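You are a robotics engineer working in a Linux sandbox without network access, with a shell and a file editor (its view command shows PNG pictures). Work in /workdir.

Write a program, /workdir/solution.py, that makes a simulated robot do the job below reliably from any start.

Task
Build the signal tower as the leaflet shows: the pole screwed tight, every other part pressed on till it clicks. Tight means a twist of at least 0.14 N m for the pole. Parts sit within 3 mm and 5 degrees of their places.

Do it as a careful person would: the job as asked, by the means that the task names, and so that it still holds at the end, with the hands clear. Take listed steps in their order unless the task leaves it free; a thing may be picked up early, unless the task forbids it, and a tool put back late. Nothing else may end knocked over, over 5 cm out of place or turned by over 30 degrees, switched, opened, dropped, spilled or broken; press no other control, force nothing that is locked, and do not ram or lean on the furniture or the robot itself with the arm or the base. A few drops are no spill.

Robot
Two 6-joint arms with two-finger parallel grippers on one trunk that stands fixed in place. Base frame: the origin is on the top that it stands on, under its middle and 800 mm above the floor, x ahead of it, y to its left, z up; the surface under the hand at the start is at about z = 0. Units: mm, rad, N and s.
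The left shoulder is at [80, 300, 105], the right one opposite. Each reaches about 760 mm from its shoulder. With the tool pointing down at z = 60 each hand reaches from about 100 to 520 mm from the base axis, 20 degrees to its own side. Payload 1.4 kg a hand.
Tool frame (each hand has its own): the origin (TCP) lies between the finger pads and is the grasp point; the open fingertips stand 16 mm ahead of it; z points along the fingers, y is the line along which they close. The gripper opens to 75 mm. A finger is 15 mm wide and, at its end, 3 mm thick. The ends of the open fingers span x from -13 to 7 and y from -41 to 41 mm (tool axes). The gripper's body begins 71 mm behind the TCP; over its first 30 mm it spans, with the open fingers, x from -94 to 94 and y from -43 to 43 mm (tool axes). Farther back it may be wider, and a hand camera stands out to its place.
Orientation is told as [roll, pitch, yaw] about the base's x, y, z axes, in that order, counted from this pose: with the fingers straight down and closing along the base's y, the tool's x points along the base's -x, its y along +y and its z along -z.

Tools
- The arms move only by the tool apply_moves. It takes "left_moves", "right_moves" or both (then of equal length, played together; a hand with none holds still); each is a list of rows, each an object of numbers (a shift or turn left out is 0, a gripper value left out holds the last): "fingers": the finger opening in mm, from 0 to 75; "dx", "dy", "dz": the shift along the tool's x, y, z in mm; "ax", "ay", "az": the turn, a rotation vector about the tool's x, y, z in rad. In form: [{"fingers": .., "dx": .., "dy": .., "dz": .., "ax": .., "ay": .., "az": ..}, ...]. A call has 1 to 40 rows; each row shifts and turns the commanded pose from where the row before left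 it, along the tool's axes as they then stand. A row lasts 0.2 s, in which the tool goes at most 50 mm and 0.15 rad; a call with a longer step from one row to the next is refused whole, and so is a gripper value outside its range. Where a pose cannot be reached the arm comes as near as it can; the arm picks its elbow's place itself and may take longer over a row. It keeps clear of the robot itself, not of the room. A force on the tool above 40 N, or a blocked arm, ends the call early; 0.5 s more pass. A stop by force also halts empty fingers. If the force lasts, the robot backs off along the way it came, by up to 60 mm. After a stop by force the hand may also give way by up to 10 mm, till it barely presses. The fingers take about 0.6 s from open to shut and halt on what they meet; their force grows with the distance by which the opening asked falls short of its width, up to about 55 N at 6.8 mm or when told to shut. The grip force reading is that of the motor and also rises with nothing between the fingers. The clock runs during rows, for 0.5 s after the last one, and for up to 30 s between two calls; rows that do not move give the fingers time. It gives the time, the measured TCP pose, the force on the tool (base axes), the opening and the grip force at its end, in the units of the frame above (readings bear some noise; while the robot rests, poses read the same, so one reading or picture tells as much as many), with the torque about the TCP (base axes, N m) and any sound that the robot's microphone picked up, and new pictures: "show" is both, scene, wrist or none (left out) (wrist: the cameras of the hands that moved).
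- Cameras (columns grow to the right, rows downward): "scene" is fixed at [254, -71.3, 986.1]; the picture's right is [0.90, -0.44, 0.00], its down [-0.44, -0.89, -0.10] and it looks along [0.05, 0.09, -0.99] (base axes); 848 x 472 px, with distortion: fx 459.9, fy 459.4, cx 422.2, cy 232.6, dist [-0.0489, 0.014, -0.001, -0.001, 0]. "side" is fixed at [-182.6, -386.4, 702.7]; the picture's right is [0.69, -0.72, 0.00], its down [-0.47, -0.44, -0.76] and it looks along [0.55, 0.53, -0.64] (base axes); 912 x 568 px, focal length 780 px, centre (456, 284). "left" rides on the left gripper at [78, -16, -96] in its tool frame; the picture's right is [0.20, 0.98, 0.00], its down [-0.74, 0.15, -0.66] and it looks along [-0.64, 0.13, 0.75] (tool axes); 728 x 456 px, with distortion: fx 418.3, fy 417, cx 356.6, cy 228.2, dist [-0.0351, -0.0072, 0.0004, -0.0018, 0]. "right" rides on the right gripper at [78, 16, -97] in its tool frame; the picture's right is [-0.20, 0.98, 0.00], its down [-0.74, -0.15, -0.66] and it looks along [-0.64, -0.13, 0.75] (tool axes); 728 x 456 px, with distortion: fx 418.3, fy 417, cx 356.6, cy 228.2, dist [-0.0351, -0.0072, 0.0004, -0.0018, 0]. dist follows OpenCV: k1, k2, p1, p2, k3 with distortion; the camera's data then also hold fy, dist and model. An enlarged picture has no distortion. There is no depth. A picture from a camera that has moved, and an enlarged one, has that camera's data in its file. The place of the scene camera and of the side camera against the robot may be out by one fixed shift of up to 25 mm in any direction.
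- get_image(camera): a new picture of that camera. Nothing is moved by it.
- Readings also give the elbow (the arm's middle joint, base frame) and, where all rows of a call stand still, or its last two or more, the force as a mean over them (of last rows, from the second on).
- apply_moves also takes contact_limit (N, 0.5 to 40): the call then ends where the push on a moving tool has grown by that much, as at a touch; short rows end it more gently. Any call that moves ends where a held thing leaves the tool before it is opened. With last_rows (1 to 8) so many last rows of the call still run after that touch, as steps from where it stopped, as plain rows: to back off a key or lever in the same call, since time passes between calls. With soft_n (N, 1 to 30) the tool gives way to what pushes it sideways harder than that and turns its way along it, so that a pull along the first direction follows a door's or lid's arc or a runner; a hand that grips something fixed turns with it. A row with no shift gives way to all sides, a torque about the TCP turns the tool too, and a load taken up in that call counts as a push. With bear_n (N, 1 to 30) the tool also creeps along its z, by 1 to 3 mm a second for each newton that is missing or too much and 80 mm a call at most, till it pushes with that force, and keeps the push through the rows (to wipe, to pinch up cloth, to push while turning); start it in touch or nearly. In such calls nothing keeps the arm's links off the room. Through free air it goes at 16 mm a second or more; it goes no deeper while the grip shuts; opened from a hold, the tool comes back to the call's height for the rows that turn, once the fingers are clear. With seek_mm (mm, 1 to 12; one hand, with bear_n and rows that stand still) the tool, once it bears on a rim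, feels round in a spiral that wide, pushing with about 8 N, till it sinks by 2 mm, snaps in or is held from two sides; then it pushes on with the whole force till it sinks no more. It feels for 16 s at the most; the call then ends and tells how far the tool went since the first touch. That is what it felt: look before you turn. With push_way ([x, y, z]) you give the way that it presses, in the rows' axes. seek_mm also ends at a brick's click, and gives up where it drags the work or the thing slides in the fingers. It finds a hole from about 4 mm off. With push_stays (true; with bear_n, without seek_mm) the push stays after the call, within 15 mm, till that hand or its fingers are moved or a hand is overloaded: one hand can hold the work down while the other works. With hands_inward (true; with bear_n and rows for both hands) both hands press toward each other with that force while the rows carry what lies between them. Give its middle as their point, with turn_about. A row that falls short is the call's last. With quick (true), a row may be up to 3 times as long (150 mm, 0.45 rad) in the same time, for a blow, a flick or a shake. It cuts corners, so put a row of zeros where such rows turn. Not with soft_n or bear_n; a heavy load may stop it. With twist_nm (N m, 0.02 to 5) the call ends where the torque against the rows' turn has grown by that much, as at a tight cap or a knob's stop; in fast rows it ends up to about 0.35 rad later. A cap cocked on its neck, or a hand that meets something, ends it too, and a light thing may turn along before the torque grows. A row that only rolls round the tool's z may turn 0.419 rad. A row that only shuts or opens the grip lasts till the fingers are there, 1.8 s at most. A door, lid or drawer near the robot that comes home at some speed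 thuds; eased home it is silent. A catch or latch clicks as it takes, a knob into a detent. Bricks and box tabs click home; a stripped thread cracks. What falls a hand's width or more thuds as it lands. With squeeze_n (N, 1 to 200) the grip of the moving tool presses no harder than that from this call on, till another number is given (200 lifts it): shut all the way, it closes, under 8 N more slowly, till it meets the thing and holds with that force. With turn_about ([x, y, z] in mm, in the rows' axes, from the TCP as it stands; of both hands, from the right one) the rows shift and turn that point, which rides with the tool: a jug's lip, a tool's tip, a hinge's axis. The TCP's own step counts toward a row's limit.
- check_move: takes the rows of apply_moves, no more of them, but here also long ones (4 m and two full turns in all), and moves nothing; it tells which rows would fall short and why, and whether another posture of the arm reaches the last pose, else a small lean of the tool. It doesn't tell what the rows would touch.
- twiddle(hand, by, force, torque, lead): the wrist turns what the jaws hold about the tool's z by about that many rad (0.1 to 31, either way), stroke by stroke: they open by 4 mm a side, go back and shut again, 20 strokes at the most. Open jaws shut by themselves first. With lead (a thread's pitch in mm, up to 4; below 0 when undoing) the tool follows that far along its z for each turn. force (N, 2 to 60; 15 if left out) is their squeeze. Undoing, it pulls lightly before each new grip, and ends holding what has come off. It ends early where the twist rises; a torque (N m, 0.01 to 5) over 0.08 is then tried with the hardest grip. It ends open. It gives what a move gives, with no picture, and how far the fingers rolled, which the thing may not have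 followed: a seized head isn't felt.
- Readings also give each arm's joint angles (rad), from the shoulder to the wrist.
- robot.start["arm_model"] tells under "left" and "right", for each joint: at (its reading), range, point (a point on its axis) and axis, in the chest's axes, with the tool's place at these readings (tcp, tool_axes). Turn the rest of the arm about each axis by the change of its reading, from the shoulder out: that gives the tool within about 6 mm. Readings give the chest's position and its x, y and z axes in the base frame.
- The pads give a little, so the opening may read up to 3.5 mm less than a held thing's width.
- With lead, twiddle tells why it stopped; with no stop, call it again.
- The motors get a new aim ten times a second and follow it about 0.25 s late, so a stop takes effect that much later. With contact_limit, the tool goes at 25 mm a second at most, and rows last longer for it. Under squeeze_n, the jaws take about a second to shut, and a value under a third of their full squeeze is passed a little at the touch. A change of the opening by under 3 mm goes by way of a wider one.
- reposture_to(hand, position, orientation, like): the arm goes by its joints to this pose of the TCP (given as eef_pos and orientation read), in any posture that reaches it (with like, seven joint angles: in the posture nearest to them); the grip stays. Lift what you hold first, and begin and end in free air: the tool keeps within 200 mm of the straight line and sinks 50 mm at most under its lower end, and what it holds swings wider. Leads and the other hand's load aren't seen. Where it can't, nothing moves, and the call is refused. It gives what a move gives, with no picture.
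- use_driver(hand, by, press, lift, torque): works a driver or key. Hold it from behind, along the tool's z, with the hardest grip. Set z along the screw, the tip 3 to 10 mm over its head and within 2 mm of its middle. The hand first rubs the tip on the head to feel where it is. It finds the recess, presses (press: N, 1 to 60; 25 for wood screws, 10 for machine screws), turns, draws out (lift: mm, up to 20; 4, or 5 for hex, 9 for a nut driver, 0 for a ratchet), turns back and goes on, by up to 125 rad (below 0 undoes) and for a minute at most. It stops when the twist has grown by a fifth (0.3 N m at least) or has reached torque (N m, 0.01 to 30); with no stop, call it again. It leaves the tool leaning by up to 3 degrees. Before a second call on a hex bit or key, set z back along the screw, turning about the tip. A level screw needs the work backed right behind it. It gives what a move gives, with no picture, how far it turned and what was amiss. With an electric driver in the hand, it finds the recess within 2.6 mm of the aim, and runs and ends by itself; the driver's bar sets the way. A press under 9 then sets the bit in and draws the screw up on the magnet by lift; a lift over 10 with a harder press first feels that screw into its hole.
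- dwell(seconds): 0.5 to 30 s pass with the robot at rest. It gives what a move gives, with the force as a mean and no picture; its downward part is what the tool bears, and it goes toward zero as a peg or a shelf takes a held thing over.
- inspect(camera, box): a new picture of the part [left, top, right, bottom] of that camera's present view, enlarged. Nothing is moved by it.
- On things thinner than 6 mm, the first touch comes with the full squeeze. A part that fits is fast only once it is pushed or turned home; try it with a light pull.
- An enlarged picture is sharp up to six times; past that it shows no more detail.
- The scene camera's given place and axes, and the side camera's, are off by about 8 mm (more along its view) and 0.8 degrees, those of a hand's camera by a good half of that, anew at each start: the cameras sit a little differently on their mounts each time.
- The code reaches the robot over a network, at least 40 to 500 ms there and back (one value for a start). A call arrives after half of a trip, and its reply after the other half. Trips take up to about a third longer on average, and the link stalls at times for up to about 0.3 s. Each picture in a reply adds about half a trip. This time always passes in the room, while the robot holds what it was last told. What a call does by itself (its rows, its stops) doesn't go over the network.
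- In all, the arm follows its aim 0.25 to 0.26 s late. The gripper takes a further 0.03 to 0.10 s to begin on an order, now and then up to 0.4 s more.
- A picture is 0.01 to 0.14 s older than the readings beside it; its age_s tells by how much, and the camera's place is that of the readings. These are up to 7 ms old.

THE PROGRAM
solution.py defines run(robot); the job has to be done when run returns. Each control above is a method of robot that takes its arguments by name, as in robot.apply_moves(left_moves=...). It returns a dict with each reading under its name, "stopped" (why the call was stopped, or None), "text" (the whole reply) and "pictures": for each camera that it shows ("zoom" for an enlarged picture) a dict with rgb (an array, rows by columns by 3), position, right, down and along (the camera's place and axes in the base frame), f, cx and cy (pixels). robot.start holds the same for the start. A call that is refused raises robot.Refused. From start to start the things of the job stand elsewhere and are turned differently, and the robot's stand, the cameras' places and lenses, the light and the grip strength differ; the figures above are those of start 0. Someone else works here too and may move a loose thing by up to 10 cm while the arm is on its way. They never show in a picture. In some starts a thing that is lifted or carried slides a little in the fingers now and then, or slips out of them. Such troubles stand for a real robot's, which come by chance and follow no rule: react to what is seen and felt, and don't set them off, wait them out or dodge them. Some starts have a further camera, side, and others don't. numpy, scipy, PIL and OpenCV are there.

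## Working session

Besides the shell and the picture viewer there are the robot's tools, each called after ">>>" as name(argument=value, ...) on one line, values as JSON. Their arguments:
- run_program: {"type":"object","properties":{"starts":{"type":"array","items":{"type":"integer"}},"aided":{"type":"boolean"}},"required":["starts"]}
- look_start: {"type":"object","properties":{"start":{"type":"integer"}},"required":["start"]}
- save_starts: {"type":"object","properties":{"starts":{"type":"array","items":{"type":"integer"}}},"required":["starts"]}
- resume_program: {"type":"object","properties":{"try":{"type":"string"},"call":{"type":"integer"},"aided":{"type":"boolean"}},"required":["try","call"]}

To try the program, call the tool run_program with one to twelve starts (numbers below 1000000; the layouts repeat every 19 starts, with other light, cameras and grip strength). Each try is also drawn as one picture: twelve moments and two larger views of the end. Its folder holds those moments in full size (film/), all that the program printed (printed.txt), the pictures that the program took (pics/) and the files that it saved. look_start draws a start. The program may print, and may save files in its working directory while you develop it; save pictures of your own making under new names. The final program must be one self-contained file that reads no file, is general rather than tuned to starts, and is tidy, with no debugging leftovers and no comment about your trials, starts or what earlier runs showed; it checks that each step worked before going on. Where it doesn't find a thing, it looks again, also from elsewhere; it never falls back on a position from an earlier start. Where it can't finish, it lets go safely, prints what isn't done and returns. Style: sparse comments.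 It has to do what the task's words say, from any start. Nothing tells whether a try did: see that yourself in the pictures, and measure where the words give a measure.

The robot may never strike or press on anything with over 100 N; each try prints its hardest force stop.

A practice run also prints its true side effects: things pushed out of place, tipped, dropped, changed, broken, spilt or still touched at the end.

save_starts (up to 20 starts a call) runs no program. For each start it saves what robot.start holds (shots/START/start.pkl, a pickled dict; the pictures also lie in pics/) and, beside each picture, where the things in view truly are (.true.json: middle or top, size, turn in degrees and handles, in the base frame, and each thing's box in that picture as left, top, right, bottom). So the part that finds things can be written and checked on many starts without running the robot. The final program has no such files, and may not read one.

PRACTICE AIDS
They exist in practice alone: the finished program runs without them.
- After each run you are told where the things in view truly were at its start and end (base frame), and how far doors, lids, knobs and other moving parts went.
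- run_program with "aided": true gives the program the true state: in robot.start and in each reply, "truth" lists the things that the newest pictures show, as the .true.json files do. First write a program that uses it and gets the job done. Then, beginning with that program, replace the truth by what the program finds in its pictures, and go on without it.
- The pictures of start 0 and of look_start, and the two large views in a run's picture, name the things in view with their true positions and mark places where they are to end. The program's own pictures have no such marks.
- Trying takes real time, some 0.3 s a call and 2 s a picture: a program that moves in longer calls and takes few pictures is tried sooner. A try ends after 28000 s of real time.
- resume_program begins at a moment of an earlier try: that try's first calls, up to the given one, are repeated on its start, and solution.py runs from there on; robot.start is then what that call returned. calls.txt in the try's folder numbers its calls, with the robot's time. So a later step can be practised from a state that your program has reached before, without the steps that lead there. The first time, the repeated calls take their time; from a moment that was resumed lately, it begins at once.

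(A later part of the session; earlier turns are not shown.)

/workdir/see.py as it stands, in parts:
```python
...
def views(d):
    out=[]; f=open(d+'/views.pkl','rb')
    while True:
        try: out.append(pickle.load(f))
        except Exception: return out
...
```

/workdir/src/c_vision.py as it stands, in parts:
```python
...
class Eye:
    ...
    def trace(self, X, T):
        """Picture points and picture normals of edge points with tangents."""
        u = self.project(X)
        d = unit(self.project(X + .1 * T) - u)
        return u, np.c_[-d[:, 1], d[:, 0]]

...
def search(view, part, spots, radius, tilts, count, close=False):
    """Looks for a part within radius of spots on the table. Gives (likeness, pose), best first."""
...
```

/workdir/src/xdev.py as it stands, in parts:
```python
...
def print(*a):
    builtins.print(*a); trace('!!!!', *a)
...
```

```bash
cd /workdir && sed -n '40,72p;118,134p;186,240p' runs/025_start12/trace.txt | sed -E 's/ +/ /g' | cut -c1-200
```

```text
 survey view 30 3s foot [388.4 138.1 0. ] leaflet [510. 102. 0.] gain (1+0j)
 pole 0.69 [405 371] 0 | terminal unit 0.72 [340 278] 0 | green lamp 0.61 [352 389] 18 | green lens 0.78 [443 5] 1 | yellow lamp 0.89 [297 347] 0 | yellow lens 0.87 [318 -72] 1 | red lamp 0.81 [212 28
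 #86 198s l inspect<locate [383.4 364.2 108.9] lag [-1 5 11 -7 9 -6] F [0.4, -0.4, 1.2] Mz -0.05 op 75.1 0.0 
 view 31 search pole 4.2s [(0.85, 0), (0.84, 1), (0.53, 25), (0.52, 179), (0.52, 179)]
 view 31 refind pole 1.1s [-7. 0.6 7.1] turned 0.1 edges 0.81 like 0.81
 inspect pole (array([398.3, 371.6, 44.1]), 0, array([-7. , 0.6, 7. ])) truth (array([398., 370., 43.]), 0)
 plan pole 1.2s left slant -20.0 [ 9.6 0. 31.3] q [ 12. 9. 113. 38. 2. 4.] pick [0.] mount [0.] None
 #89 210s l approach<fetch [378.7 365.6 97. ] lag [ -2 -10 10 -11 6 5] F [0.5, -0.3, 1.3] Mz -0.03 op 40.1 0.0 
 view 32 refind pole 0.6s [-0. -0.5 -0.1] turned 0.2 edges 0.79 like 0.77
 #92 215s l pick<fetch [388.6 367.5 68.4] lag [ -5 7 13 -10 11 4] F [0.0, 0.1, 0.2] Mz 0.01 op 40.1 0.0 
 #93 217s l pick<fetch [396.6 370.7 44.2] lag [ 3 6 11 -8 6 -5] F [0.4, -0.4, 1.2] Mz 0.01 op 40.1 0.1 
 #94 219s l pick<fetch [395.6 370.9 43.1] lag [ 2 6 7 -6 4 -5] F [0.4, 0.0, 1.1] Mz 0.01 op 23.7 53.9 
 #95 220s l pick<fetch [395.6 370.9 43.1] lag [ 2 6 7 -6 4 -5] F [-0.1, -0.1, 2.5] Mz -0.02 op 23.7 54.0 
 #96 223s l pick<fetch [395.6 369.3 74.2] lag [ 1 -15 -10 2 -5 1] F [0.3, 0.4, -1.3] Mz 0.0 op 23.7 54.2 
 view 33 refind pole 1.5s [ 1.4 -0.6 2.3] turned 2.0 edges 0.36 like 0.33
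 view 33 hold [0. 0.7 0. ] slant -19.7 -> -19.7 y -0.0 edges 0.36
 #98 229s l sight_tower<mount [384.4 140.9 84.5] lag [ -1 7 1 -11 -4 -6] F [1.1, -0.3, 0.0] Mz -0.04 op 23.7 54.0 
 view 34 refind pole 1.3s [ 2. -0.6 2. ] turned 2.1 edges 0.32 like 0.32
 view 34 hold [0. 0. 0.] slant -19.7 -> -19.7 y 0.0 edges 0.32
 view 35 refind foot 0.5s [ 2.8 -0.9 0.1] turned 0.1 edges 0.81 like 0.67
 #102 235s l mount<add [385.8 140.5 80.8] lag [ -1 23 16 -30 -6 -3] F [-1.9, 0.7, 5.4] Mz 0.04 op 23.7 54.1 
 #103 236s l mount<add [385.7 140.2 80.8] lag [ -2 23 15 -30 -3 7] F [-1.8, 1.2, 5.2] Mz -0.04 op 23.7 54.2 
 #104 238s l mount<add [385.9 140.6 80.8] lag [ -1 23 15 -30 -4 6] F [-0.6, 0.6, 4.8] Mz 0.0 op 23.7 53.8 
 target [388.7 138.4 58.5] entry 5.7
 #105 239s l feel_home<feel_home [385.5 140. 80.5] lag [ -2 35 31 -50 -3 7] F [-2.4, 1.0, 9.0] Mz -0.02 op 23.7 54.5 
 #106 242s l feel_home<feel_home [386.3 141.3 79.8] lag [ -2 52 45 -70 -3 5] F [-2.6, 1.9, 13.8] Mz 0.0 op 23.7 53.9 
 #107 243s l feel_home<feel_home [387.9 140.7 73.9] lag [ 0 54 37 2 -1 -3] F [-1.1, 0.5, 12.7] Mz -0.06 op 23.7 54.2 
 #108 245s l feel_home<feel_home [387.9 139. 75.3] lag [ -6 24 0 -22 0 4] F [-3.3, 1.9, 1.8] Mz 0.0 op 23.7 54.0 
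 #109 247s l feel_home<feel_home [388. 139.6 74.6] lag [ -4 42 38 -61 4 0] F [-0.5, 0.5, 13.1] Mz 0.0 op 23.7 53.6 
 #110 249s l feel_home<feel_home [387.5 139.5 74.2] lag [ 1 50 44 -17 -1 -3] F [-1.1, 0.8, 14.1] Mz -0.06 op 23.7 53.7 
 #111 250s l feel_home<feel_home [387.5 138.6 74.9] lag [ -2 24 19 -13 -3 -5] F [1.4, 1.1, 6.6] Mz -0.02 op 23.7 54.4 
 #112 252s l feel_home<feel_home [388.2 139.7 74.4] lag [ -1 39 37 -37 -1 -4] F [-1.0, 0.7, 11.8] Mz 0.01 op 23.7 53.9 
 #113 254s l feel_home<feel_home [388. 140. 74.] lag [ 0 56 35 -6 -1 -2] F [-3.3, 2.0, 12.0] Mz 0.01 op 23.7 54.1 
 HOME pole left calls 54 latched False off [-1. 0.7 15.1] slant -19.7 q [-27. 11. 104. 44. 0. 2.]
!!!! putting on the pole: it doesn't go in
 #159 335s l recover<persist [388.2 139.4 73.5] lag [-2 53 37 -8 1 -3] F [-2.8, 1.6, 14.9] Mz -0.05 op 23.6 54.2 
 #160 337s l back_off<recover [386.9 141.5 109.8] lag [ -3 -13 -22 11 -1 0] F [-0.8, -0.5, -1.6] Mz -0.01 op 23.6 54.2 
 #161 342s l park<survey [ 74.9 623.6 225.5] lag [ 16 -18 7 -5 -8 -3] F [-0.8, 0.3, 0.1] Mz 0.02 op 23.6 54.3 
 survey view 36 3s foot [391.3 137.2 0. ] leaflet [510. 102. 0.] gain (1+0.022j)
 terminal unit 0.72 [335 277] 0 | green lamp 0.61 [344 388] 18 | green lens 0.78 [444 6] 1 | yellow lamp 0.89 [291 345] 0 | yellow lens 0.87 [321 -73] 1 | red lamp 0.81 [207 280] 1 | red lens 0.80 [33
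 #170 359s l sight_tower<mount [386.2 140. 86.5] lag [ -5 16 -2 -11 8 -2] F [0.0, -0.2, 0.6] Mz 0.02 op 23.6 53.5 
 view 37 refind pole 1.4s [ 7.8 -0.6 8.3] turned 2.5 edges 0.37 like 0.37
 view 37 hold [0. 0. 0.] slant -19.7 -> -19.7 y 0.0 edges 0.37
 view 38 refind foot 0.6s [ 0.2 -0.1 0.3] turned 0.0 edges 0.81 like 0.66
 #174 365s l mount<add [387.4 138.5 80.3] lag [ -6 14 23 -29 14 -4] F [0.3, 1.0, 6.8] Mz 0.02 op 23.6 53.6 
 #175 367s l mount<add [387.3 138.4 80.2] lag [ -2 18 18 -23 7 2] F [-0.3, -0.1, 5.9] Mz 0.01 op 23.6 53.9 
 #176 368s l mount<add [389.3 139.4 76.4] lag [ 1 7 17 -15 2 -1] F [1.2, -0.6, 0.8] Mz 0.02 op 23.6 54.0 
 target [389. 138.4 58.6] entry 5.7
 #177 370s l feel_home<feel_home [388.2 138.4 74.4] lag [ -3 19 24 -28 -3 4] F [0.4, 1.2, 7.9] Mz -0.05 op 23.6 53.8 
 #178 372s l feel_home<feel_home [388.7 139.4 73.9] lag [ -1 32 46 -57 2 -1] F [-1.2, 0.5, 13.0] Mz -0.03 op 23.6 54.0 
 #230 462s l feel_home<feel_home [388.4 138.9 73.4] lag [ -1 50 40 -13 -2 0] F [-1.4, 1.8, 13.3] Mz -0.01 op 23.7 54.0 
 HOME pole left calls 54 latched False off [-0.8 0.2 14.8] slant -19.7 q [-27. 11. 104. 44. 1. 2.]
!!!! putting on the pole: it doesn't go in
 #231 464s l recover<persist [388.3 138.8 73.4] lag [ -1 51 40 -13 -2 -1] F [-1.6, 0.9, 12.3] Mz -0.01 op 23.7 54.1 
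 #232 466s l back_off<recover [386. 139.7 111.7] lag [ 1 -10 -17 4 -3 -2] F [1.7, -1.0, -0.6] Mz -0.05 op 23.7 53.5 
 #233 471s l park<survey [ 73.3 620.7 223.8] lag [ 10 -11 -2 -9 -7 0] F [0.8, 0.8, 0.4] Mz -0.01 op 23.6 53.9 
 survey view 39 3s foot [391.5 137.2 0. ] leaflet [510. 102. 0.] gain (1+0.022j)
 terminal unit 0.72 [335 277] 0 | green lamp 0.61 [344 388] 18 | green lens 0.78 [444 6] 1 | yellow lamp 0.89 [291 345] 0 | yellow lens 0.87 [321 -73] 1 | red lamp 0.81 [207 280] 1 | red lens 0.80 [33
 #242 489s l put_down<mount [197.4 64.5 64.7] lag [ -4 14 6 -21 7 -2] F [0.3, -0.1, 0.8] Mz 0.01 op 23.6 54.4 
 #244 493s l put_down<mount [196.1 65. 46.4] lag [ -4 49 50 -86 11 -6] F [-2.8, 4.6, 17.9] Mz 0.01 op 23.6 53.9 
 #245 495s l let_go<put_down [196. 66.2 25.9] lag [ -3 11 -1 -10 7 -1] F [0.1, -0.4, 0.7] Mz -0.02 op 39.8 0.0 
 #246 498s l back_off<let_go [187.1 81.7 76.2] lag [ -1 -16 -13 11 1 3] F [0.5, -0.5, -0.7] Mz -0.02 op 39.8 0.0 
!!!! putting on the pole: it sits badly in the fingers
 #247 500s l recover<persist [187.4 81.5 77.2] lag [ -2 -11 -14 13 1 3] F [-0.4, -0.3, -1.6] Mz -0.02 op 54.7 0.1 
 #248 502s l back_off<recover [178.1 96.9 129.2] lag [ 0 -9 -13 10 1 2] F [0.3, 0.1, -0.9] Mz -0.01 op 54.7 0.1 
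 #249 508s l park<survey [ 71.5 620.2 222.9] lag [ 6 1 -19 6 -7 5] F [-0.5, -1.1, -1.0] Mz -0.02 op 54.7 0.0 
 survey view 40 16s foot [391.5 137.2 0. ] leaflet [510. 102. 0.] gain (1+0.022j)
 terminal unit 0.72 [335 277] 0 | green lamp 0.61 [344 388] 18 | green lens 0.78 [444 6] 1 | yellow lamp 0.89 [291 345] 0 | yellow lens 0.87 [321 -73] 1 | red lamp 0.81 [207 280] 1 | red lens 0.80 [33
 #258 538s l inspect<locate [182.5 85. 106.5] lag [ 2 1 6 -5 4 -6] F [0.2, -0.5, 0.4] Mz -0.03 op 74.7 0.1 
 view 41 search pole 3.8s [(0.81, 1), (0.81, 1), (0.66, 40), (0.54, 28), (0.53, 40)]
 view 41 refind pole 1.0s [ 1.4 -1.5 -3.3] turned 1.0 edges 0.77 like 0.77
 inspect pole (array([197.3, 64.8, 33.8]), 1, array([ 1.6, -1. , -3.3])) truth (array([194., 67., 31.]), 0)
 plan pole 1.5s left slant -20.0 [ 9.6 0. 31.3] q [-60. -6. 131. 35. -3. -7.] pick [0.] mount [0.] None
 #261 550s l approach<fetch [189.9 83.6 90.2] lag [ 3 -4 16 -15 -6 -6] F [0.4, -0.5, 0.6] Mz -0.02 op 39.6 0.1 
 view 42 refind pole 0.4s [-0.2 -0.5 -0.6] turned 0.6 edges 0.78 like 0.78
 #264 555s l pick<fetch [192.4 73.3 58.7] lag [ -1 11 12 -11 -6 -1] F [-0.6, 0.9, 1.6] Mz 0.06 op 39.6 0.0 
 #265 557s l pick<fetch [196.3 65.5 33.1] lag [ -2 -1 16 -12 3 0] F [0.6, 0.5, 1.0] Mz 0.0 op 39.6 0.0 
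 #266 559s l pick<fetch [196.2 65.9 32.2] lag [-2 1 10 -6 3 0] F [0.9, 0.3, 2.4] Mz -0.01 op 23.7 53.9 
 #267 560s l pick<fetch [196.2 65.9 32.2] lag [-2 1 10 -6 3 0] F [0.8, -0.2, 3.5] Mz 0.01 op 23.7 53.9 
 #268 563s l pick<fetch [196.7 68.4 64.3] lag [ -2 -5 -18 6 -2 3] F [0.1, 0.1, -1.0] Mz 0.01 op 23.7 53.8 
 view 43 refind pole 1.0s [-0.1 -0.3 0.5] turned 0.3 edges 0.73 like 0.73
 view 43 hold [ 0.1 -0.6 0.4] slant -19.6 -> -19.3 y -0.3 edges 0.73
 #270 568s l sight_tower<mount [387.1 137.7 86.2] lag [ 2 14 -3 -6 8 7] F [0.4, -0.5, 0.3] Mz -0.05 op 23.7 54.4 
 view 44 refind pole 0.6s [ 0. -0.3 -0.1] turned 0.0 edges 0.82 like 0.82
 view 44 hold [ 0.1 -0. -0.1] slant -19.3 -> -19.2 y -0.4 edges 0.82
 view 45 refind foot 0.5s [-0.6 1.5 -0. ] turned 0.1 edges 0.91 like 0.70
 #274 573s l mount<add [388.9 141.5 73.9] lag [ 2 3 13 -12 4 5] F [0.9, -1.4, 0.3] Mz 0.0 op 23.7 54.2 
 target [389.1 139.9 58.6] entry 5.7
 #275 575s l feel_home<feel_home [387.5 140.1 66.8] lag [ -3 -7 8 -10 -5 1] F [0.3, 0.1, 0.2] Mz 0.01 op 23.7 54.1 
 #276 576s l feel_home<feel_home [387.7 140.2 59.8] lag [ 3 13 13 -17 3 1] F [-0.3, -0.1, 5.2] Mz -0.04 op 23.7 54.0 
 #277 578s l feel_home<feel_home [387.2 139.8 59.4] lag [ 0 20 24 12 3 -1] F [1.4, -0.7, 7.4] Mz 0.05 op 23.7 53.2 
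 HOME pole left calls 3 latched False off [-1.7 -0.9 0.8] slant -19.2 q [-26. 13. 105. 43. 0. 1.]
 #278 579s l mount<add [387.5 139.4 59.8] lag [1 1 0 2 0 0] F [-1.5, 0.4, 0.5] Mz 0.0 op 23.7 54.1 
 #279 581s l let_go<mount [387.6 139.6 59.8] lag [0 1 0 2 0 0] F [-0.2, 0.0, 0.4] Mz 0.0 op 40.0 0.0 
 #280 583s l back_off<let_go [371.7 146.5 109.7] lag [ 0 -17 -12 11 0 2] F [-0.1, 0.9, -0.7] Mz -0.05 op 40.0 0.1 
 view 46 refind pole 0.8s [-2.1 -0.8 1.5] turned 0.3 edges 0.70 like 0.70
 strokes left 210.0 deg, lean 0.0
 #282 588s l sight_tower<screw [391.1 138.4 126. ] lag [ 1 16 4 -1 0 7] F [1.1, -0.9, 0.7] Mz 0.02 op 40.0 0.0 
 view 47 refind foot 0.4s [-1.4 1. -0.1] turned 0.1 edges 0.98 like 0.87
 #285 591s l screw<persist [389.1 140.5 119.4] lag [ 3 11 9 -9 -3 6] F [0.9, 0.2, 1.1] Mz -0.03 op 40.0 0.0 
 #286 594s l screw<persist [387.2 139.3 64.2] lag [ 1 4 2 -6 1 2] F [1.0, -0.1, 0.3] Mz 0.01 op 40.0 0.0 
 #287 596s l screw<persist [387.7 141. 63.9] lag [ 5 14 -22 10 -1 0] F [-0.2, 0.7, -0.5] Mz -0.01 op 40.0 0.1 
 #288 597s l screw<persist [389.7 139. 65.7] lag [ 0 9 -7 3 -1 -1] F [-0.3, -0.2, 0.7] Mz 0.04 op 40.0 0.1 
 #289 602s l stroke<screw [389.3 139.5 63.1] lag [ 1 -12 11 -10 -1 5] F [1.6, 0.0, 0.3] Mz -0.01 op 40.0 0.1 
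 #291 604s l stroke<screw [388.8 139.8 62.9] lag [ 3 -14 10 -8 -3 7] F [1.5, -0.1, 0.9] Mz -0.05 op 40.0 0.1 
```

```bash
cd /workdir && export OMP_NUM_THREADS=1 OPENBLAS_NUM_THREADS=1 && python see.py r25_12 32 33 34 37 43 44 -c 3 -z 0.7; grep -h ' hold ' runs/025_start*/trace.txt runs/021*/trace.txt | awk '{print $NF}' | sort -n | head -30 | tr '\n' ' '; grep ' hold ' runs/025_start*/trace.txt runs/021*/trace.txt | sed -E 's/ +/ /g; s/\[ /[/' | python -c "
import sys,re
for l in sys.stdin:
    m=re.search(r'\[(.*)\] slant (\S+) -> (\S+)',l); v=[float(x) for x in m.group(1).split()]
    if max(map(abs,v))>2.5 or abs(float(m.group(2))-float(m.group(3)))>4 or float(l.split()[-1])<.55: print(l.strip())
"
```

```text
0.32 0.36 0.37 0.45 0.48 0.57 0.58 0.61 0.62 0.64 0.66 0.66 0.67 0.68 0.68 0.68 0.68 0.69 0.70 0.70 0.70 0.70 0.70 0.70 0.71 0.71 0.71 0.71 0.71 0.72 runs/025_start12/trace.txt: view 33 hold [0. 0.7 0. ] slant -19.7 -> -19.7 y -0.0 edges 0.36
runs/025_start12/trace.txt: view 34 hold [0. 0. 0.] slant -19.7 -> -19.7 y 0.0 edges 0.32
runs/025_start12/trace.txt: view 37 hold [0. 0. 0.] slant -19.7 -> -19.7 y 0.0 edges 0.37
runs/025_start16/trace.txt: view 33 hold [0.5 -0. 2.4] slant 80.5 -> 79.6 y -0.7 edges 0.48
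runs/025_start16/trace.txt: view 38 hold [-0. 0. 0.1] slant -58.9 -> -59.0 y -0.5 edges 0.45
runs/025_start16/trace.txt: view 82 hold [2.8 -1.2 1.2] slant -59.8 -> -60.2 y -0.6 edges 0.84
runs/025_start16/trace.txt: view 103 hold [0.3 -0.2 3.1] slant -68.2 -> -66.5 y -0.2 edges 0.70
runs/025_start18/trace.txt: view 88 hold [1.8 -0.3 -4.4] slant -30.1 -> -28.2 y -0.1 edges 0.78
runs/021_start7/trace.txt: view 102 hold [0.2 -3.1 -1.4] slant -40.4 -> -40.1 y -0.5 edges 0.70
```

View /workdir/v/see.png

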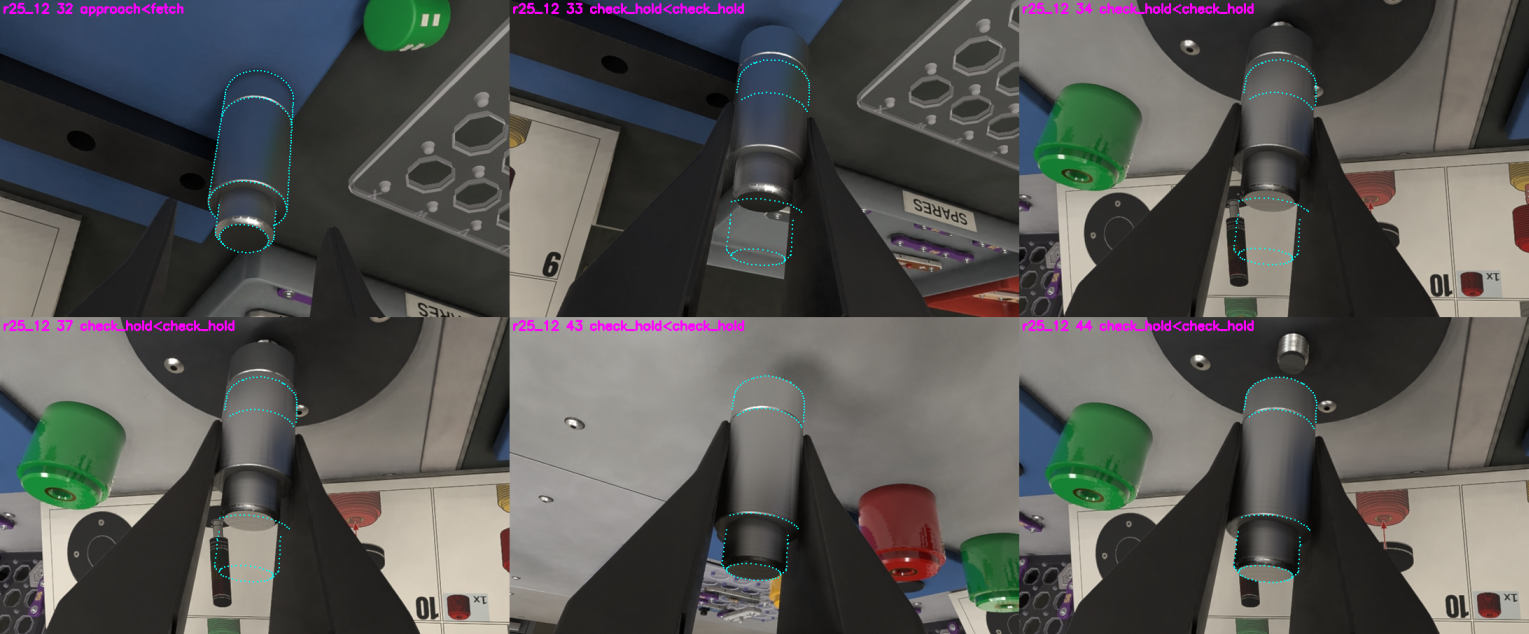

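```bash
cd /workdir && for s in 11 13 15; do echo "== $s"; grep -n -B9 -A8 '!!!! putting' runs/025_start$s/trace.txt | sed -E 's/ +/ /g; s/\[ /[/g' | grep -v ' #[0-9]* [0-9]*s . \(park\|recover\|back_off\)' | cut -c1-260; done
```

```text
== 11
194- #234 403s l screw<persist [323.5 35.1 66. ] lag [-2 12 -12 7 1 -5] F [-1.2, 0.7, -1.0] Mz 0.02 op 39.8 0.0 
197- survey view 38 3s foot [324. 34.3 0. ] leaflet [530. 86. 0.] gain (0.996+0.018j)
198- terminal unit 0.62 [302 293] 0 | green lamp 0.65 [365 303] 1 | green lens 0.81 [417 -86] 0 | yellow lamp 0.67 [478 240] 89 | yellow lens 0.92 [438 79] 0 | red lamp 0.84 [487 208] 1 | red lens 0.79 [251 -111] 1 | top cover 0.95 [331 179] 23 | foot 0.95 [32
199- #243 422s l inspect<locate [278. 290.3 98.2] lag [-4 11 10 -14 -2 1] F [-0.1, 0.3, 1.1] Mz -0.04 op 74.9 0.0 
200- view 39 search terminal unit 4.2s [(0.23, 79), (0.22, 80), (0.2, 101), (0.19, 100), (0.15, 72)]
201- view 39 refind terminal unit 2.4s [19.6 45.4 26.4] turned 13.6 edges 0.17 like -0.13
202- inspect terminal unit None truth (array([329., 243., 31.]), 0)
203:!!!! putting on the terminal unit: it is not in sight
207- survey view 40 8s foot [324. 34.3 0. ] leaflet [530. 86. 0.] gain (0.996+0.018j)
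208- green lamp 0.65 [365 303] 1 | green lens 0.81 [417 -86] 0 | yellow lamp 0.67 [478 240] 89 | yellow lens 0.92 [438 79] 0 | red lamp 0.84 [487 208] 1 | red lens 0.79 [251 -111] 1 | top cover 0.95 [331 179] 23 | foot 0.95 [322 33] 1 | terminal unit 0.67 [329
209- #255 458s l inspect<locate [320. 270.6 98.7] lag [-4 18 8 -10 -6 -5] F [0.6, 1.0, 0.8] Mz -0.02 op 74.9 0.1 
210- view 41 search terminal unit 4.9s [(0.8, 0), (0.8, 0), (0.44, 163), (0.44, 179), (0.29, 102)]
211- view 41 refind terminal unit 1.3s [1. -0.7 5.7] turned 0.4 edges 0.80 like 0.76
== 13
350- view 72 refind yellow lens 0.6s [-2.2 0.4 1.8] turned 0.3 edges 0.84 like 0.83
352- survey view 73 3s foot [314.2 42.8 0. ] leaflet [544. 80. 0.] gain (0.997+0.025j)
353- red lamp 0.83 [406 320] 2 | red lens 0.77 [336 -196] 1 | top cover 0.65 [234 191] 18 | foot 0.82 [312 44] 1
354- #419 777s l inspect<locate [383.3 316. 91.5] lag [-2 12 -6 8 2 -9] F [-1.1, -0.7, 0.5] Mz 0.02 op 74.6 0.1 
355- view 74 search red lamp 2.2s [(-0.17, 19), (-0.21, 35), (-0.24, 51), (-0.24, 14), (-0.25, 45)]
356- view 74 refind red lamp 1.1s [12.8 1.1 17.9] turned 17.1 edges 0.39 like -0.21
357- inspect red lamp None truth (array([359., 276., 21.]), 90)
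358:!!!! putting on the red lamp: it is not in sight
362- survey view 75 4s foot [314.2 42.8 0. ] leaflet [544. 80. 0.] gain (0.997+0.025j)
363- red lens 0.77 [336 -196] 1 | top cover 0.65 [234 191] 18 | foot 0.82 [312 44] 1 | red lamp 0.72 [362 280] 88
364- #433 806s l inspect<locate [363.4 287.9 90.6] lag [-3 8 10 -6 7 -11] F [0.8, 0.6, 0.2] Mz 0.0 op 74.6 0.0 
365- view 76 search red lamp 2.3s [(0.67, 90), (0.66, 90), (0.44, 38), (0.44, 42), (0.43, 26)]
366- view 76 refind red lamp 0.9s [-2.7 -4.7 4.7] turned 2.3 edges 0.75 like 0.67
== 15
43- view 31 search pole 3.7s [(0.56, 45), (0.55, 45), (0.41, 69), (0.41, 62), (0.4, 49)]
44- view 31 refind pole 1.4s [2.9 -24.5 -6.3] turned 9.8 edges 0.32 like 0.32
45- #83 188s l inspect<locate [260.5 380.8 105.9] lag [-4 6 13 -5 -4 -5] F [0.6, 0.7, 0.4] Mz -0.01 op 74.9 0.1 
46- view 32 search pole 4.5s [(0.5, 20), (0.44, 48), (0.42, 27), (0.41, 17), (0.39, 50)]
47- view 32 refind pole 1.7s [20.4 -50.8 -13.1] turned 21.9 edges 0.40 like 0.40
48- #86 206s l inspect<locate [264.7 335.3 108.5] lag [-10 -6 4 0 9 11] F [0.5, 0.6, 1.0] Mz -0.01 op 74.9 0.0 
49- view 33 search pole 4.2s [(0.5, 91), (0.43, 11), (0.43, 49), (0.42, 18), (0.38, 46)]
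50- view 33 refind pole 1.5s [-9.6 -27.1 -15.1] turned 6.6 edges 0.19 like 0.17
51- inspect pole None truth (array([303., 303., 13.]), 89)
52:!!!! putting on the pole: it is not in sight
56- survey view 34 15s foot [386.4 9.5 0. ] leaflet [512. 12. 0.] gain (1+0j)
57- terminal unit 0.70 [360 146] 3 | green lamp 0.57 [408 212] 5 | green lens 0.76 [369 -218] 1 | yellow lamp 0.85 [501 139] 1 | yellow lens 0.89 [383 -126] 1 | red lamp 0.73 [229 235] 5 | red lens 0.86 [238 46] 1 | top cover 0.97 [252 153] 8 | foot 0.91 [386 
58- #98 254s l inspect<locate [319.5 318.6 89.4] lag [1 11 2 -1 -2 1] F [-0.8, 0.7, 0.6] Mz -0.02 op 74.9 0.0 
59- view 35 search pole 4.1s [(0.62, 82), (0.56, 95), (0.51, 31), (0.51, 78), (0.51, 84)]
60- view 35 refind pole 2.9s [-4.2 9.8 -9.1] turned 4.3 edges 0.67 like 0.67
--
323- inspect yellow lamp (array([503.7, 141.4, 29.7]), 0, array([4.3, -0.8, 8. ])) truth (array([497., 142., 28.]), 0)
324- plan yellow lamp 0.4s left slant -30.0 [10.5 0. 28.2] q [-19. 30. 88. 32. -2. -3.] pick [0.] mount [0.1] None
325- #372 792s l approach<fetch [469.7 153.8 81.9] lag [3 -19 0 -12 -2 -5] F [1.6, 0.1, -0.2] Mz -0.02 op 31.3 0.1 
326- view 66 refind yellow lamp 0.7s [-7.9 5.4 -3. ] turned 0.5 edges 0.00 like -0.56
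327- view 66 refind yellow lamp 1.4s [-5.7 11.3 -16.1] turned 19.2 edges 0.48 like 0.35
328- plan yellow lamp 0.6s left slant -30.0 [14. 0. 32.3] q [-28. 23. 109. 9. 34. 35.] pick [1.9] mount [0.1] None
329- #375 799s l approach<fetch [444.3 133.7 71.6] lag [-2 15 3 -2 10 10] F [-0.3, 0.2, -0.1] Mz -0.02 op 31.3 0.0 
330- view 67 refind yellow lamp 0.8s [-0.3 2.4 -0.8] turned 0.5 edges 0.11 like -0.26
331- view 67 refind yellow lamp 1.1s [15.8 -6.9 16.3] turned 22.0 edges 0.28 like -0.08
332:!!!! putting on the yellow lamp: it is no longer there
336- survey view 68 4s foot [388.2 9.6 0. ] leaflet [512. 12. 0.] gain (1.025-0.01j)
337- yellow lens 0.89 [381 -128] 1 | red lamp 0.73 [227 243] 5 | red lens 0.86 [234 49] 1 | top cover 0.97 [249 158] 8 | foot 0.78 [386 12] 0 | yellow lamp 0.65 [483 154] 89
338- #387 828s l inspect<locate [474.4 167. 89.3] lag [0 21 -18 -2 5 -8] F [-3.3, 0.8, -0.1] Mz 0.01 op 75.2 0.0 
339- view 69 search yellow lamp 2.1s [(0.77, 89), (0.74, 84), (0.72, 81), (0.71, 78), (0.55, 30)]
340- view 69 refind yellow lamp 0.5s [-1.4 -1.3 7.2] turned 0.1 edges 0.80 like 0.76
```

```bash
cd /workdir && export OMP_NUM_THREADS=1 OPENBLAS_NUM_THREADS=1 && sed -n 317,325p runs/025_start15/trace.txt | sed -E 's/ +/ /g' | cut -c1-200; python see.py r25_15 65 66 67 69 31 35 -c 3 -z 0.7
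```

```text
 #362 771s r park<survey [ 64.9 -610.8 222.7] lag [ 2 -2 -5 -2 -5 -5] F [0.0, -0.8, 0.8] Mz -0.02 op 64.1 0.1 
 survey view 64 3s foot [388.2 9.6 0. ] leaflet [512. 12. 0.] gain (1.023-0.009j)
 yellow lamp 0.85 [499 142] 1 | yellow lens 0.89 [ 377 -127] 1 | red lamp 0.73 [223 243] 5 | red lens 0.86 [230 50] 1 | top cover 0.97 [245 159] 8 | foot 0.78 [382 13] 0
 #369 784s l inspect<locate [475.3 145.1 98.9] lag [ 2 25 -5 2 7 3] F [-1.1, 0.3, 0.8] Mz 0.01 op 75.1 0.0 
 view 65 search yellow lamp 2.0s [(0.79, 0), (0.79, 0), (0.53, 74), (0.44, 38), (0.41, 45)]
 view 65 refind yellow lamp 0.7s [ 4.3 -1.1 8.1] turned 1.1 edges 0.84 like 0.75
 inspect yellow lamp (array([503.7, 141.4, 29.7]), 0, array([ 4.3, -0.8, 8. ])) truth (array([497., 142., 28.]), 0)
 plan yellow lamp 0.4s left slant -30.0 [10.5 0. 28.2] q [-19. 30. 88. 32. -2. -3.] pick [0.] mount [0.1] None
 #372 792s l approach<fetch [469.7 153.8 81.9] lag [ 3 -19 0 -12 -2 -5] F [1.6, 0.1, -0.2] Mz -0.02 op 31.3 0.1 
```

View /workdir/v/see.png

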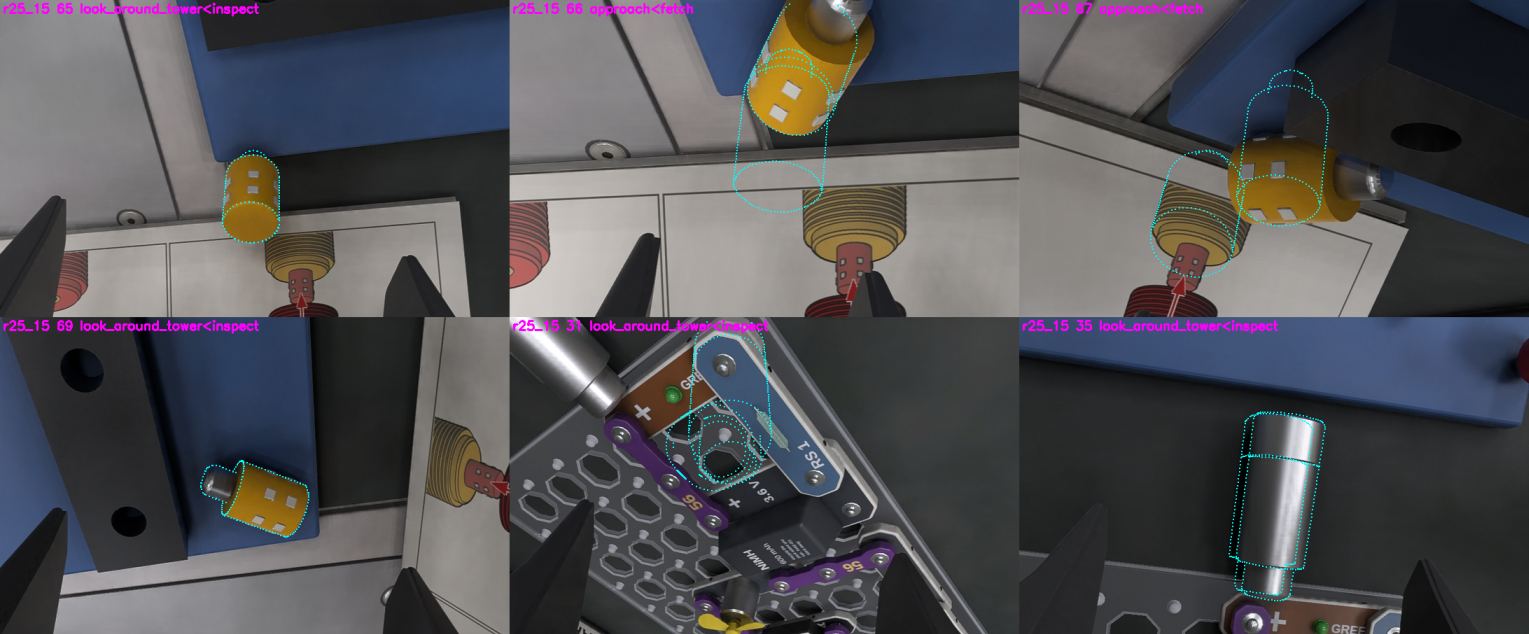

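```bash
cd /workdir && grep -h HOME runs/025_start*/trace.txt runs/021*/trace.txt | sed -E 's/ +/ /g; s/\[ /[/g; s/ \]/]/g' | sort -k2,3 -s | cut -c7-130; for s in 11 13; do grep -B22 'HOME top cover' runs/025_start$s/trace.txt | sed -E 's/ +/ /g; s/\[ /[/g' | cut -c1-170 | tail -14; done
```

```text
green lamp left calls 3 latched True off [0.1 1. -0.5] slant -22.3 q [-44. 9. 93. 55. -0. -1.]
green lamp left calls 3 latched True off [-0.9 0.7 -0.7] slant -42.3 q [-27. -10. 119. 29. 1. 1.]
green lamp left calls 2 latched True off [0.4 0.1 0.2] slant -22.1 q [-46. 7. 95. 56. 1. 1.]
green lamp left calls 3 latched True off [-1.1 -0.1 -0.6] slant -31.6 q [-41. 19. 83. 46. 0. 0.]
green lamp left calls 2 latched True off [0.3 0.9 0.3] slant -22.8 q [-56. -3. 106. 55. 0. 1.]
green lamp right calls 2 latched True off [-0.2 1.5 0.8] slant -21.0 q [53. 19. 80. 60. 1. 2.]
green lamp left calls 2 latched True off [-0.2 -1.3 0.6] slant -72.9 q [-80. -26. 142. 33. 70. 58.]
green lamp left calls 3 latched True off [-0.3 0.6 -0.1] slant -21.8 q [-43. 0. 103. 56. -1. -2.]
green lens left calls 3 latched True off [-0.9 0.1 -0.6] slant -19.6 q [-44. 12. 90. 59. -0. -1.]
green lens left calls 4 latched True off [-1.3 -2.1 -1.1] slant -20.2 q [-26. 11. 91. 59. 0. 1.]
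green lens left calls 3 latched True off [-1.6 0.8 -0.1] slant -19.9 q [-46. 9. 93. 59. 0. 1.]
green lens right calls 2 latched True off [-1.1 0.5 0.2] slant -29.9 q [43. 18. 83. 48. 1. 2.]
green lens right calls 3 latched True off [-1.4 2.1 2.7] slant -20.4 q [65. 14. 86. 60. 0. -0.]
green lens left calls 2 latched True off [-0.8 -0.3 0.2] slant -20.0 q [-50. 9. 92. 60. -0. 0.]
green lens left calls 4 latched True off [-0.6 -2.5 -0.9] slant -19.6 q [-44. -10. 110. 60. -1. -1.]
green lens left calls 3 latched True off [-2.2 -0.7 0.5] slant -20.3 q [-43. 2. 99. 59. -1. -2.]
pole left calls 3 latched False off [-0.4 1.1 0.5] slant -9.9 q [-44. 23. 90. 57. -0. -1.]
pole left calls 54 latched False off [-1. 0.7 15.1] slant -19.7 q [-27. 11. 104. 44. 0. 2.]
pole left calls 54 latched False off [-0.8 0.2 14.8] slant -19.7 q [-27. 11. 104. 44. 1. 2.]
pole left calls 3 latched False off [-1.7 -0.9 0.8] slant -19.2 q [-26. 13. 105. 43. 0. 1.]
pole left calls 3 latched False off [-1.6 -0.5 0.4] slant -19.8 q [-46. 11. 107. 43. 0. 2.]
pole left calls 3 latched False off [1.2 -1.9 1.] slant 60.0 q [-64. 39. 93. 47. 59. -93.]
pole left calls 3 latched False off [-1.2 0.2 -0.4] slant -59.0 q [-68. -26. 156. -6. 23. 15.]
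pole left calls 3 latched False off [-1.8 -0.5 0.4] slant -20.8 q [-50. 10. 108. 42. 0. 0.]
pole left calls 3 latched False off [-1.8 0.7 0.7] slant -18.6 q [-44. -7. 125. 44. -0. -1.]
pole left calls 3 latched False off [-2. 1.2 0.5] slant -20.2 q [-43. 4. 115. 42. -1. -2.]
red lamp left calls 2 latched True off [0.1 0.6 1.1] slant -32.3 q [-44. 3. 83. 62. -0. -1.]
red lamp left calls 2 latched True off [-0.5 -0.4 0.8] slant -31.5 q [-27. 2. 84. 63. 1. 1.]
red lamp left calls 3 latched True off [-0.4 -1.3 -0.9] slant -80.0 q [-63. -30. 142. -9. 37. 8.]
red lamp right calls 3 latched True off [0.1 0.2 -0.9] slant -50.1 q [43. 3. 93. 34. 2. 2.]
red lamp left calls 3 latched True off [-0.1 0.1 0.3] slant -31.6 q [-56. -9. 94. 64. 1. 1.]
red lamp right calls 3 latched True off [0.1 0.8 -0.1] slant -70.2 q [52. -19. 127. 3. 3. 1.]
red lamp left calls 3 latched True off [-2.2 -0.5 0.1] slant -43.2 q [-43. -29. 112. 54. -2. -2.]
red lamp left calls 2 latched True off [-0.6 0.1 1.5] slant -31.3 q [-43. -6. 92. 63. -1. -2.]
red lens left calls 3 latched True off [-1.2 -2.5 -0.6] slant -40.4 q [-44. -5. 94. 51. -1. -1.]
red lens left calls 3 latched True off [-2.3 -0.3 -0.4] slant -40.7 q [-26. -6. 96. 50. 1. 1.]
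red lens left calls 3 latched True off [-0.8 -1.3 -0.4] slant -39.9 q [-46. -7. 95. 52. 0. 1.]
red lens right calls 3 latched True off [-0.8 0.6 -1.4] slant -42.2 q [43. 10. 80. 49. 2. 2.]
red lens right calls 3 latched True off [-0.7 -0.4 -0.8] slant -41.2 q [52. 2. 88. 49. 2. 2.]
red lens left calls 3 latched True off [-0.6 -0. -0.1] slant -40.3 q [-43. -25. 108. 58. -1. -2.]
red lens right calls 3 latched True off [-0.9 1.9 -0.5] slant -41.6 q [58. 9. 81. 49. 2. 2.]
terminal unit left calls 4 latched True off [-0.8 1.1 1.2] slant -9.8 q [-45. 22. 84. 65. 0. -1.]
terminal unit left calls 3 latched True off [-0.5 0.8 1.3] slant -9.8 q [-26. 21. 86. 64. 0. 1.]
terminal unit left calls 2 latched True off [-0.8 -0.6 2.] slant -10.0 q [-46. 18. 88. 63. 0. 1.]
terminal unit left calls 2 latched True off [-3.2 0.3 2.7] slant -21.5 q [-40. 30. 73. 56. 0. 0.]
terminal unit left calls 2 latched True off [-1.7 -0. 1.8] slant -10.0 q [-57. 9. 99. 62. 0. 1.]
terminal unit left calls 9 latched True off [-3. 0.8 1.3] slant -10.1 q [-50. 18. 89. 63. 0. 0.]
terminal unit left calls 8 latched True off [-3.4 -1.3 2.3] slant -10.0 q [-44. -1. 110. 60. -0. -1.]
terminal unit left calls 11 latched True off [-1.8 2. 1.6] slant -19.7 q [-43. 4. 106. 51. -1. -2.]
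top cover right calls 3 latched True off [1.1 -0. -2.1] slant -40.1 q [51. 10. 69. 60. -1. -1.]
top cover left calls 5 latched True off [-0.6 0.3 -4.1] slant -38.4 q [-27. -1. 82. 62. 1. 1.]
top cover left calls 6 latched True off [-1.4 -0.6 -6.1] slant -39.7 q [-46. -5. 86. 60. 1. 1.]
top cover left calls 3 latched True off [0.2 0. -1.1] slant -40.5 q [-40. 17. 62. 61. 0. 0.]
top cover left calls 5 latched True off [-1.4 -2.6 -4.5] slant -40.1 q [-50. -5. 86. 60. 0. 0.]
top cover left calls 7 latched True off [-2. -1.5 -10.3] slant -40.8 q [-43. -23. 99. 65. -2. -2.]
top cover right calls 3 latched True off [0.3 -0.4 -1.6] slant -40.2 q [58. 15. 63. 62. 2. 2.]
yellow lamp left calls 3 latched True off [0.4 0.1 -0.5] slant -70.9 q [-37. -25. 140. -5. -17. -6.]
yellow lamp left calls 3 latched True off [0.5 -0.5 -0.2] slant -50.6 q [-27. -16. 120. 25. 1. 1.]
yellow lamp left calls 2 latched True off [-0.5 1.3 0.8] slant -32.5 q [-46. -2. 97. 53. 1. 1.]
yellow lamp left calls 3 latched True off [0.2 0.3 1.1] slant -100.2 q [-34. 6. 151. -78. -15. 2.]
yellow lamp left calls 2 latched True off [-0.2 0.4 1.3] slant -31.9 q [-57. -12. 106. 54. 1. 1.]
yellow lamp left calls 3 latched True off [-0.3 -1.1 -0.4] slant -31.6 q [-50. -2. 97. 53. -0. 0.]
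yellow lamp left calls 3 latched True off [-0.2 0. 0.1] slant -31.4 q [-44. -21. 112. 57. -1. -1.]
yellow lamp left calls 2 latched True off [0.1 0. 1.1] slant -31.5 q [-43. -9. 104. 53. -1. -2.]
yellow lens left calls 3 latched True off [-1.2 0.9 0.3] slant -30.5 q [-44. 3. 92. 55. -0. -1.]
yellow lens left calls 2 latched True off [-0.7 0.4 0.7] slant -30.2 q [-26. 2. 94. 54. 1. 1.]
yellow lens left calls 3 latched True off [-2.2 0. 0.3] slant -29.8 q [-46. 1. 94. 56. 1. 1.]
yellow lens right calls 2 latched True off [-1.7 -1.7 0.9] slant -30.2 q [43. 20. 72. 58. 1. 2.]
yellow lens left calls 3 latched True off [-0.5 0.8 -1.1] slant -60.7 q [-39. -26. 129. 26. -39. -27.]
yellow lens left calls 3 latched True off [-1.4 -0.9 -0.6] slant -30.0 q [-50. -0. 95. 55. -0. -0.]
yellow lens left calls 3 latched True off [-0.8 -0.6 -0.1] slant -28.1 q [-43. -16. 108. 60. -1. -2.]
yellow lens left calls 3 latched True off [-1.7 -1.7 0.5] slant -29.7 q [-43. -6. 100. 56. -1. -2.]
 #522 992s r pick<fetch [339.3 179.2 63.1] lag [-1 -14 -18 13 3 -3] F [0.1, -0.4, -0.6] Mz -0.05 op 48.7 60.2 
 view 97 refind top cover 1.0s [0.5 -0.2 -1.2] turned 0.1 edges 0.73 like 0.73
 view 97 hold [0.5 -0.1 -1.2] slant -40.2 -> -40.2 y -0.2 edges 0.73
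 #524 997s r sight_tower<mount [305. 9.6 294.4] lag [-2 -5 -7 -3 6 0] F [0.2, 2.2, 0.6] Mz 0.0 op 48.7 59.2 
 view 98 refind top cover 1.3s [-0.3 -0.4 0.5] turned 0.1 edges 0.77 like 0.77
 view 98 hold [-0.3 -0.2 0.5] slant -40.2 -> -40.1 y -0.4 edges 0.77
 view 99 refind red lens 1.2s [0.3 -5.8 1.9] turned 0.0 edges 0.81 like 0.53
 #528 1003s r mount<add [323.7 26.3 270.9] lag [-8 7 7 -12 12 6] F [-0.7, 0.1, 0.1] Mz -0.03 op 48.7 60.1 
 #529 1004s r mount<add [323.5 27.3 271.9] lag [-7 -8 -20 -4 8 0] F [-0.9, 0.4, -0.1] Mz -0.01 op 48.7 59.5 
 target [324.2 26.7 256. ] entry 6.0
 #530 1005s r feel_home<feel_home [323. 26.6 264.2] lag [-8 -9 6 -9 9 5] F [0.7, 1.4, 1.6] Mz 0.0 op 48.7 59.8 
 #531 1006s r feel_home<feel_home [324.2 26.9 259.8] lag [-6 -2 11 -2 8 6] F [0.7, 0.6, 0.8] Mz -0.01 op 48.7 60.4 
 #532 1008s r feel_home<feel_home [324.9 27.5 253.9] lag [0 21 19 66 3 -2] F [0.8, 0.5, 3.5] Mz 0.0 op 48.7 60.0 ['heard: snap']
 HOME top cover right calls 3 latched True off [1.1 -0. -2.1] slant -40.1 q [51. 10. 69. 60. -1. -1.]
 view 94 hold [-2.4 -0.3 -1.5] slant -40.0 -> -40.0 y 0.1 edges 0.70
 #523 1000s l sight_tower<mount [288.9 71.8 296.2] lag [-9 -16 21 -21 11 12] F [0.7, -0.9, 1.5] Mz -0.05 op 48.5 53.9 
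 view 95 refind top cover 1.4s [-0.5 -0. 0.7] turned 0.3 edges 0.58 like 0.58
 view 95 hold [-0.4 -0.2 0.7] slant -40.0 -> -39.7 y -0.0 edges 0.58
 view 96 refind red lens 1.2s [-1.3 -1.6 1.5] turned 0.3 edges 0.80 like 0.66
 #527 1006s l mount<add [307. 49. 269.] lag [-4 1 17 -21 5 9] F [1.0, 0.2, 1.0] Mz -0.01 op 48.5 54.3 
 target [307.4 48.6 253.7] entry 6.0
 #528 1007s l feel_home<feel_home [307.4 49.3 260.4] lag [-1 -10 2 -7 0 4] F [0.6, -0.7, 0.7] Mz 0.01 op 48.5 54.4 
 #529 1008s l feel_home<feel_home [307.2 48.2 257.8] lag [-3 -6 21 -10 5 -4] F [0.1, -0.9, 2.7] Mz -0.06 op 48.5 53.9 
 #530 1010s l feel_home<feel_home [307.4 48.4 256.5] lag [-1 24 27 64 0 -1] F [-0.1, 0.8, 4.8] Mz -0.02 op 48.5 54.1 
 #531 1011s l feel_home<feel_home [307.2 48.6 255.3] lag [-1 40 43 114 0 -1] F [-0.1, 0.3, 8.0] Mz 0.03 op 48.5 54.1 
 #532 1012s l feel_home<feel_home [306.1 49.7 253.9] lag [0 55 61 158 -2 -2] F [-1.1, 0.2, 10.6] Mz -0.03 op 48.5 54.5 
 #533 1014s l feel_home<feel_home [306. 49.2 247.6] lag [-1 64 75 231 2 -3] F [2.0, 0.2, 16.4] Mz -0.04 op 48.5 53.9 ['heard: snap']
 HOME top cover left calls 6 latched True off [-1.4 -0.6 -6.1] slant -39.7 q [-46. -5. 86. 60. 1. 1.]
```

```bash
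cd /workdir && export OMP_NUM_THREADS=1 OPENBLAS_NUM_THREADS=1 && cat > an_cover.py <<'E'
from see import *
for d in sorted(glob.glob('runs/025_start*'))+glob.glob('runs/021_*'):
    V=views(d); c=[(i,v[4]) for i,v in enumerate(V) if v[4].get('held') and v[4]['held'][0]=='top cover']
    if not c: continue
    i,e=c[-1]; _,p,a=e['held']
    tips=[((np.array(k)-p)@a).round(1) for k in ([7,0,16],[-6,0,16])]
    t=open(d+'/trace.txt').read().split('\n'); n=[k for k,l in enumerate(t) if 'HOME top cover' in l][0]
    print(d,i,e['arm'],p.round(1),tips,'opening',e['opening'])
    k=max(j for j in range(n) if 'target' in t[j]); z0=float(t[k].split('[')[1].split(']')[0].split()[2])
    print('    ',[(round(float(l.split('[')[1].split(']')[0].split()[2])-z0,1),l.split('F [')[1].split(']')[0].split()[-1]) for l in t[k+1:n]])
E
python an_cover.py; python see.py r25_11 98 99 100 r25_13 95 96 97  -c 3 -z 0.7
```

```text
runs/025_start11 99 right [11.  -0.4 21. ] [np.float64(6.4), np.float64(14.7)] opening 48.7
     [(8.2, '1.6'), (3.8, '0.8'), (-2.1, '3.5')]
runs/025_start12 107 left [ 8.6  0.2 22.4] [np.float64(6.1), np.float64(14.1)] opening 48.2
     [(7.0, '0.7'), (3.9, '2.3'), (2.8, '5.1'), (0.9, '7.2'), (-4.1, '11.2')]
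runs/025_start13 96 left [ 7.  -0.  21.5] [np.float64(4.2), np.float64(12.5)] opening 48.5
     [(6.7, '0.7'), (4.1, '2.7'), (2.8, '4.8'), (1.6, '8.0'), (0.2, '10.6'), (-6.1, '16.4')]
runs/025_start15 103 left [ 9.9  0.  19.6] [np.float64(4.7), np.float64(13.1)] opening 48.3
     [(7.1, '1.0'), (4.1, '1.6'), (-1.1, '2.3')]
runs/025_start17 96 left [ 9.5  0.1 20.8] [np.float64(5.3), np.float64(13.7)] opening 48.2
     [(8.5, '0.8'), (3.6, '2.7'), (2.2, '5.2'), (0.7, '7.5'), (-4.5, '10.6')]
runs/025_start18 112 left [10.2  0.1 22.6] [np.float64(7.0), np.float64(15.5)] opening 48.0
     [(8.7, '1.2'), (3.4, '2.3'), (2.3, '5.1'), (1.6, '8.1'), (-0.4, '10.6'), (-3.8, '15.4'), (-10.2, '19.4')]
runs/021_start7 104 right [12.2 -0.3 19. ] [np.float64(5.6), np.float64(14.0)] opening 48.1
     [(6.4, '1.8'), (0.9, '2.6'), (-1.7, '2.7')]
```

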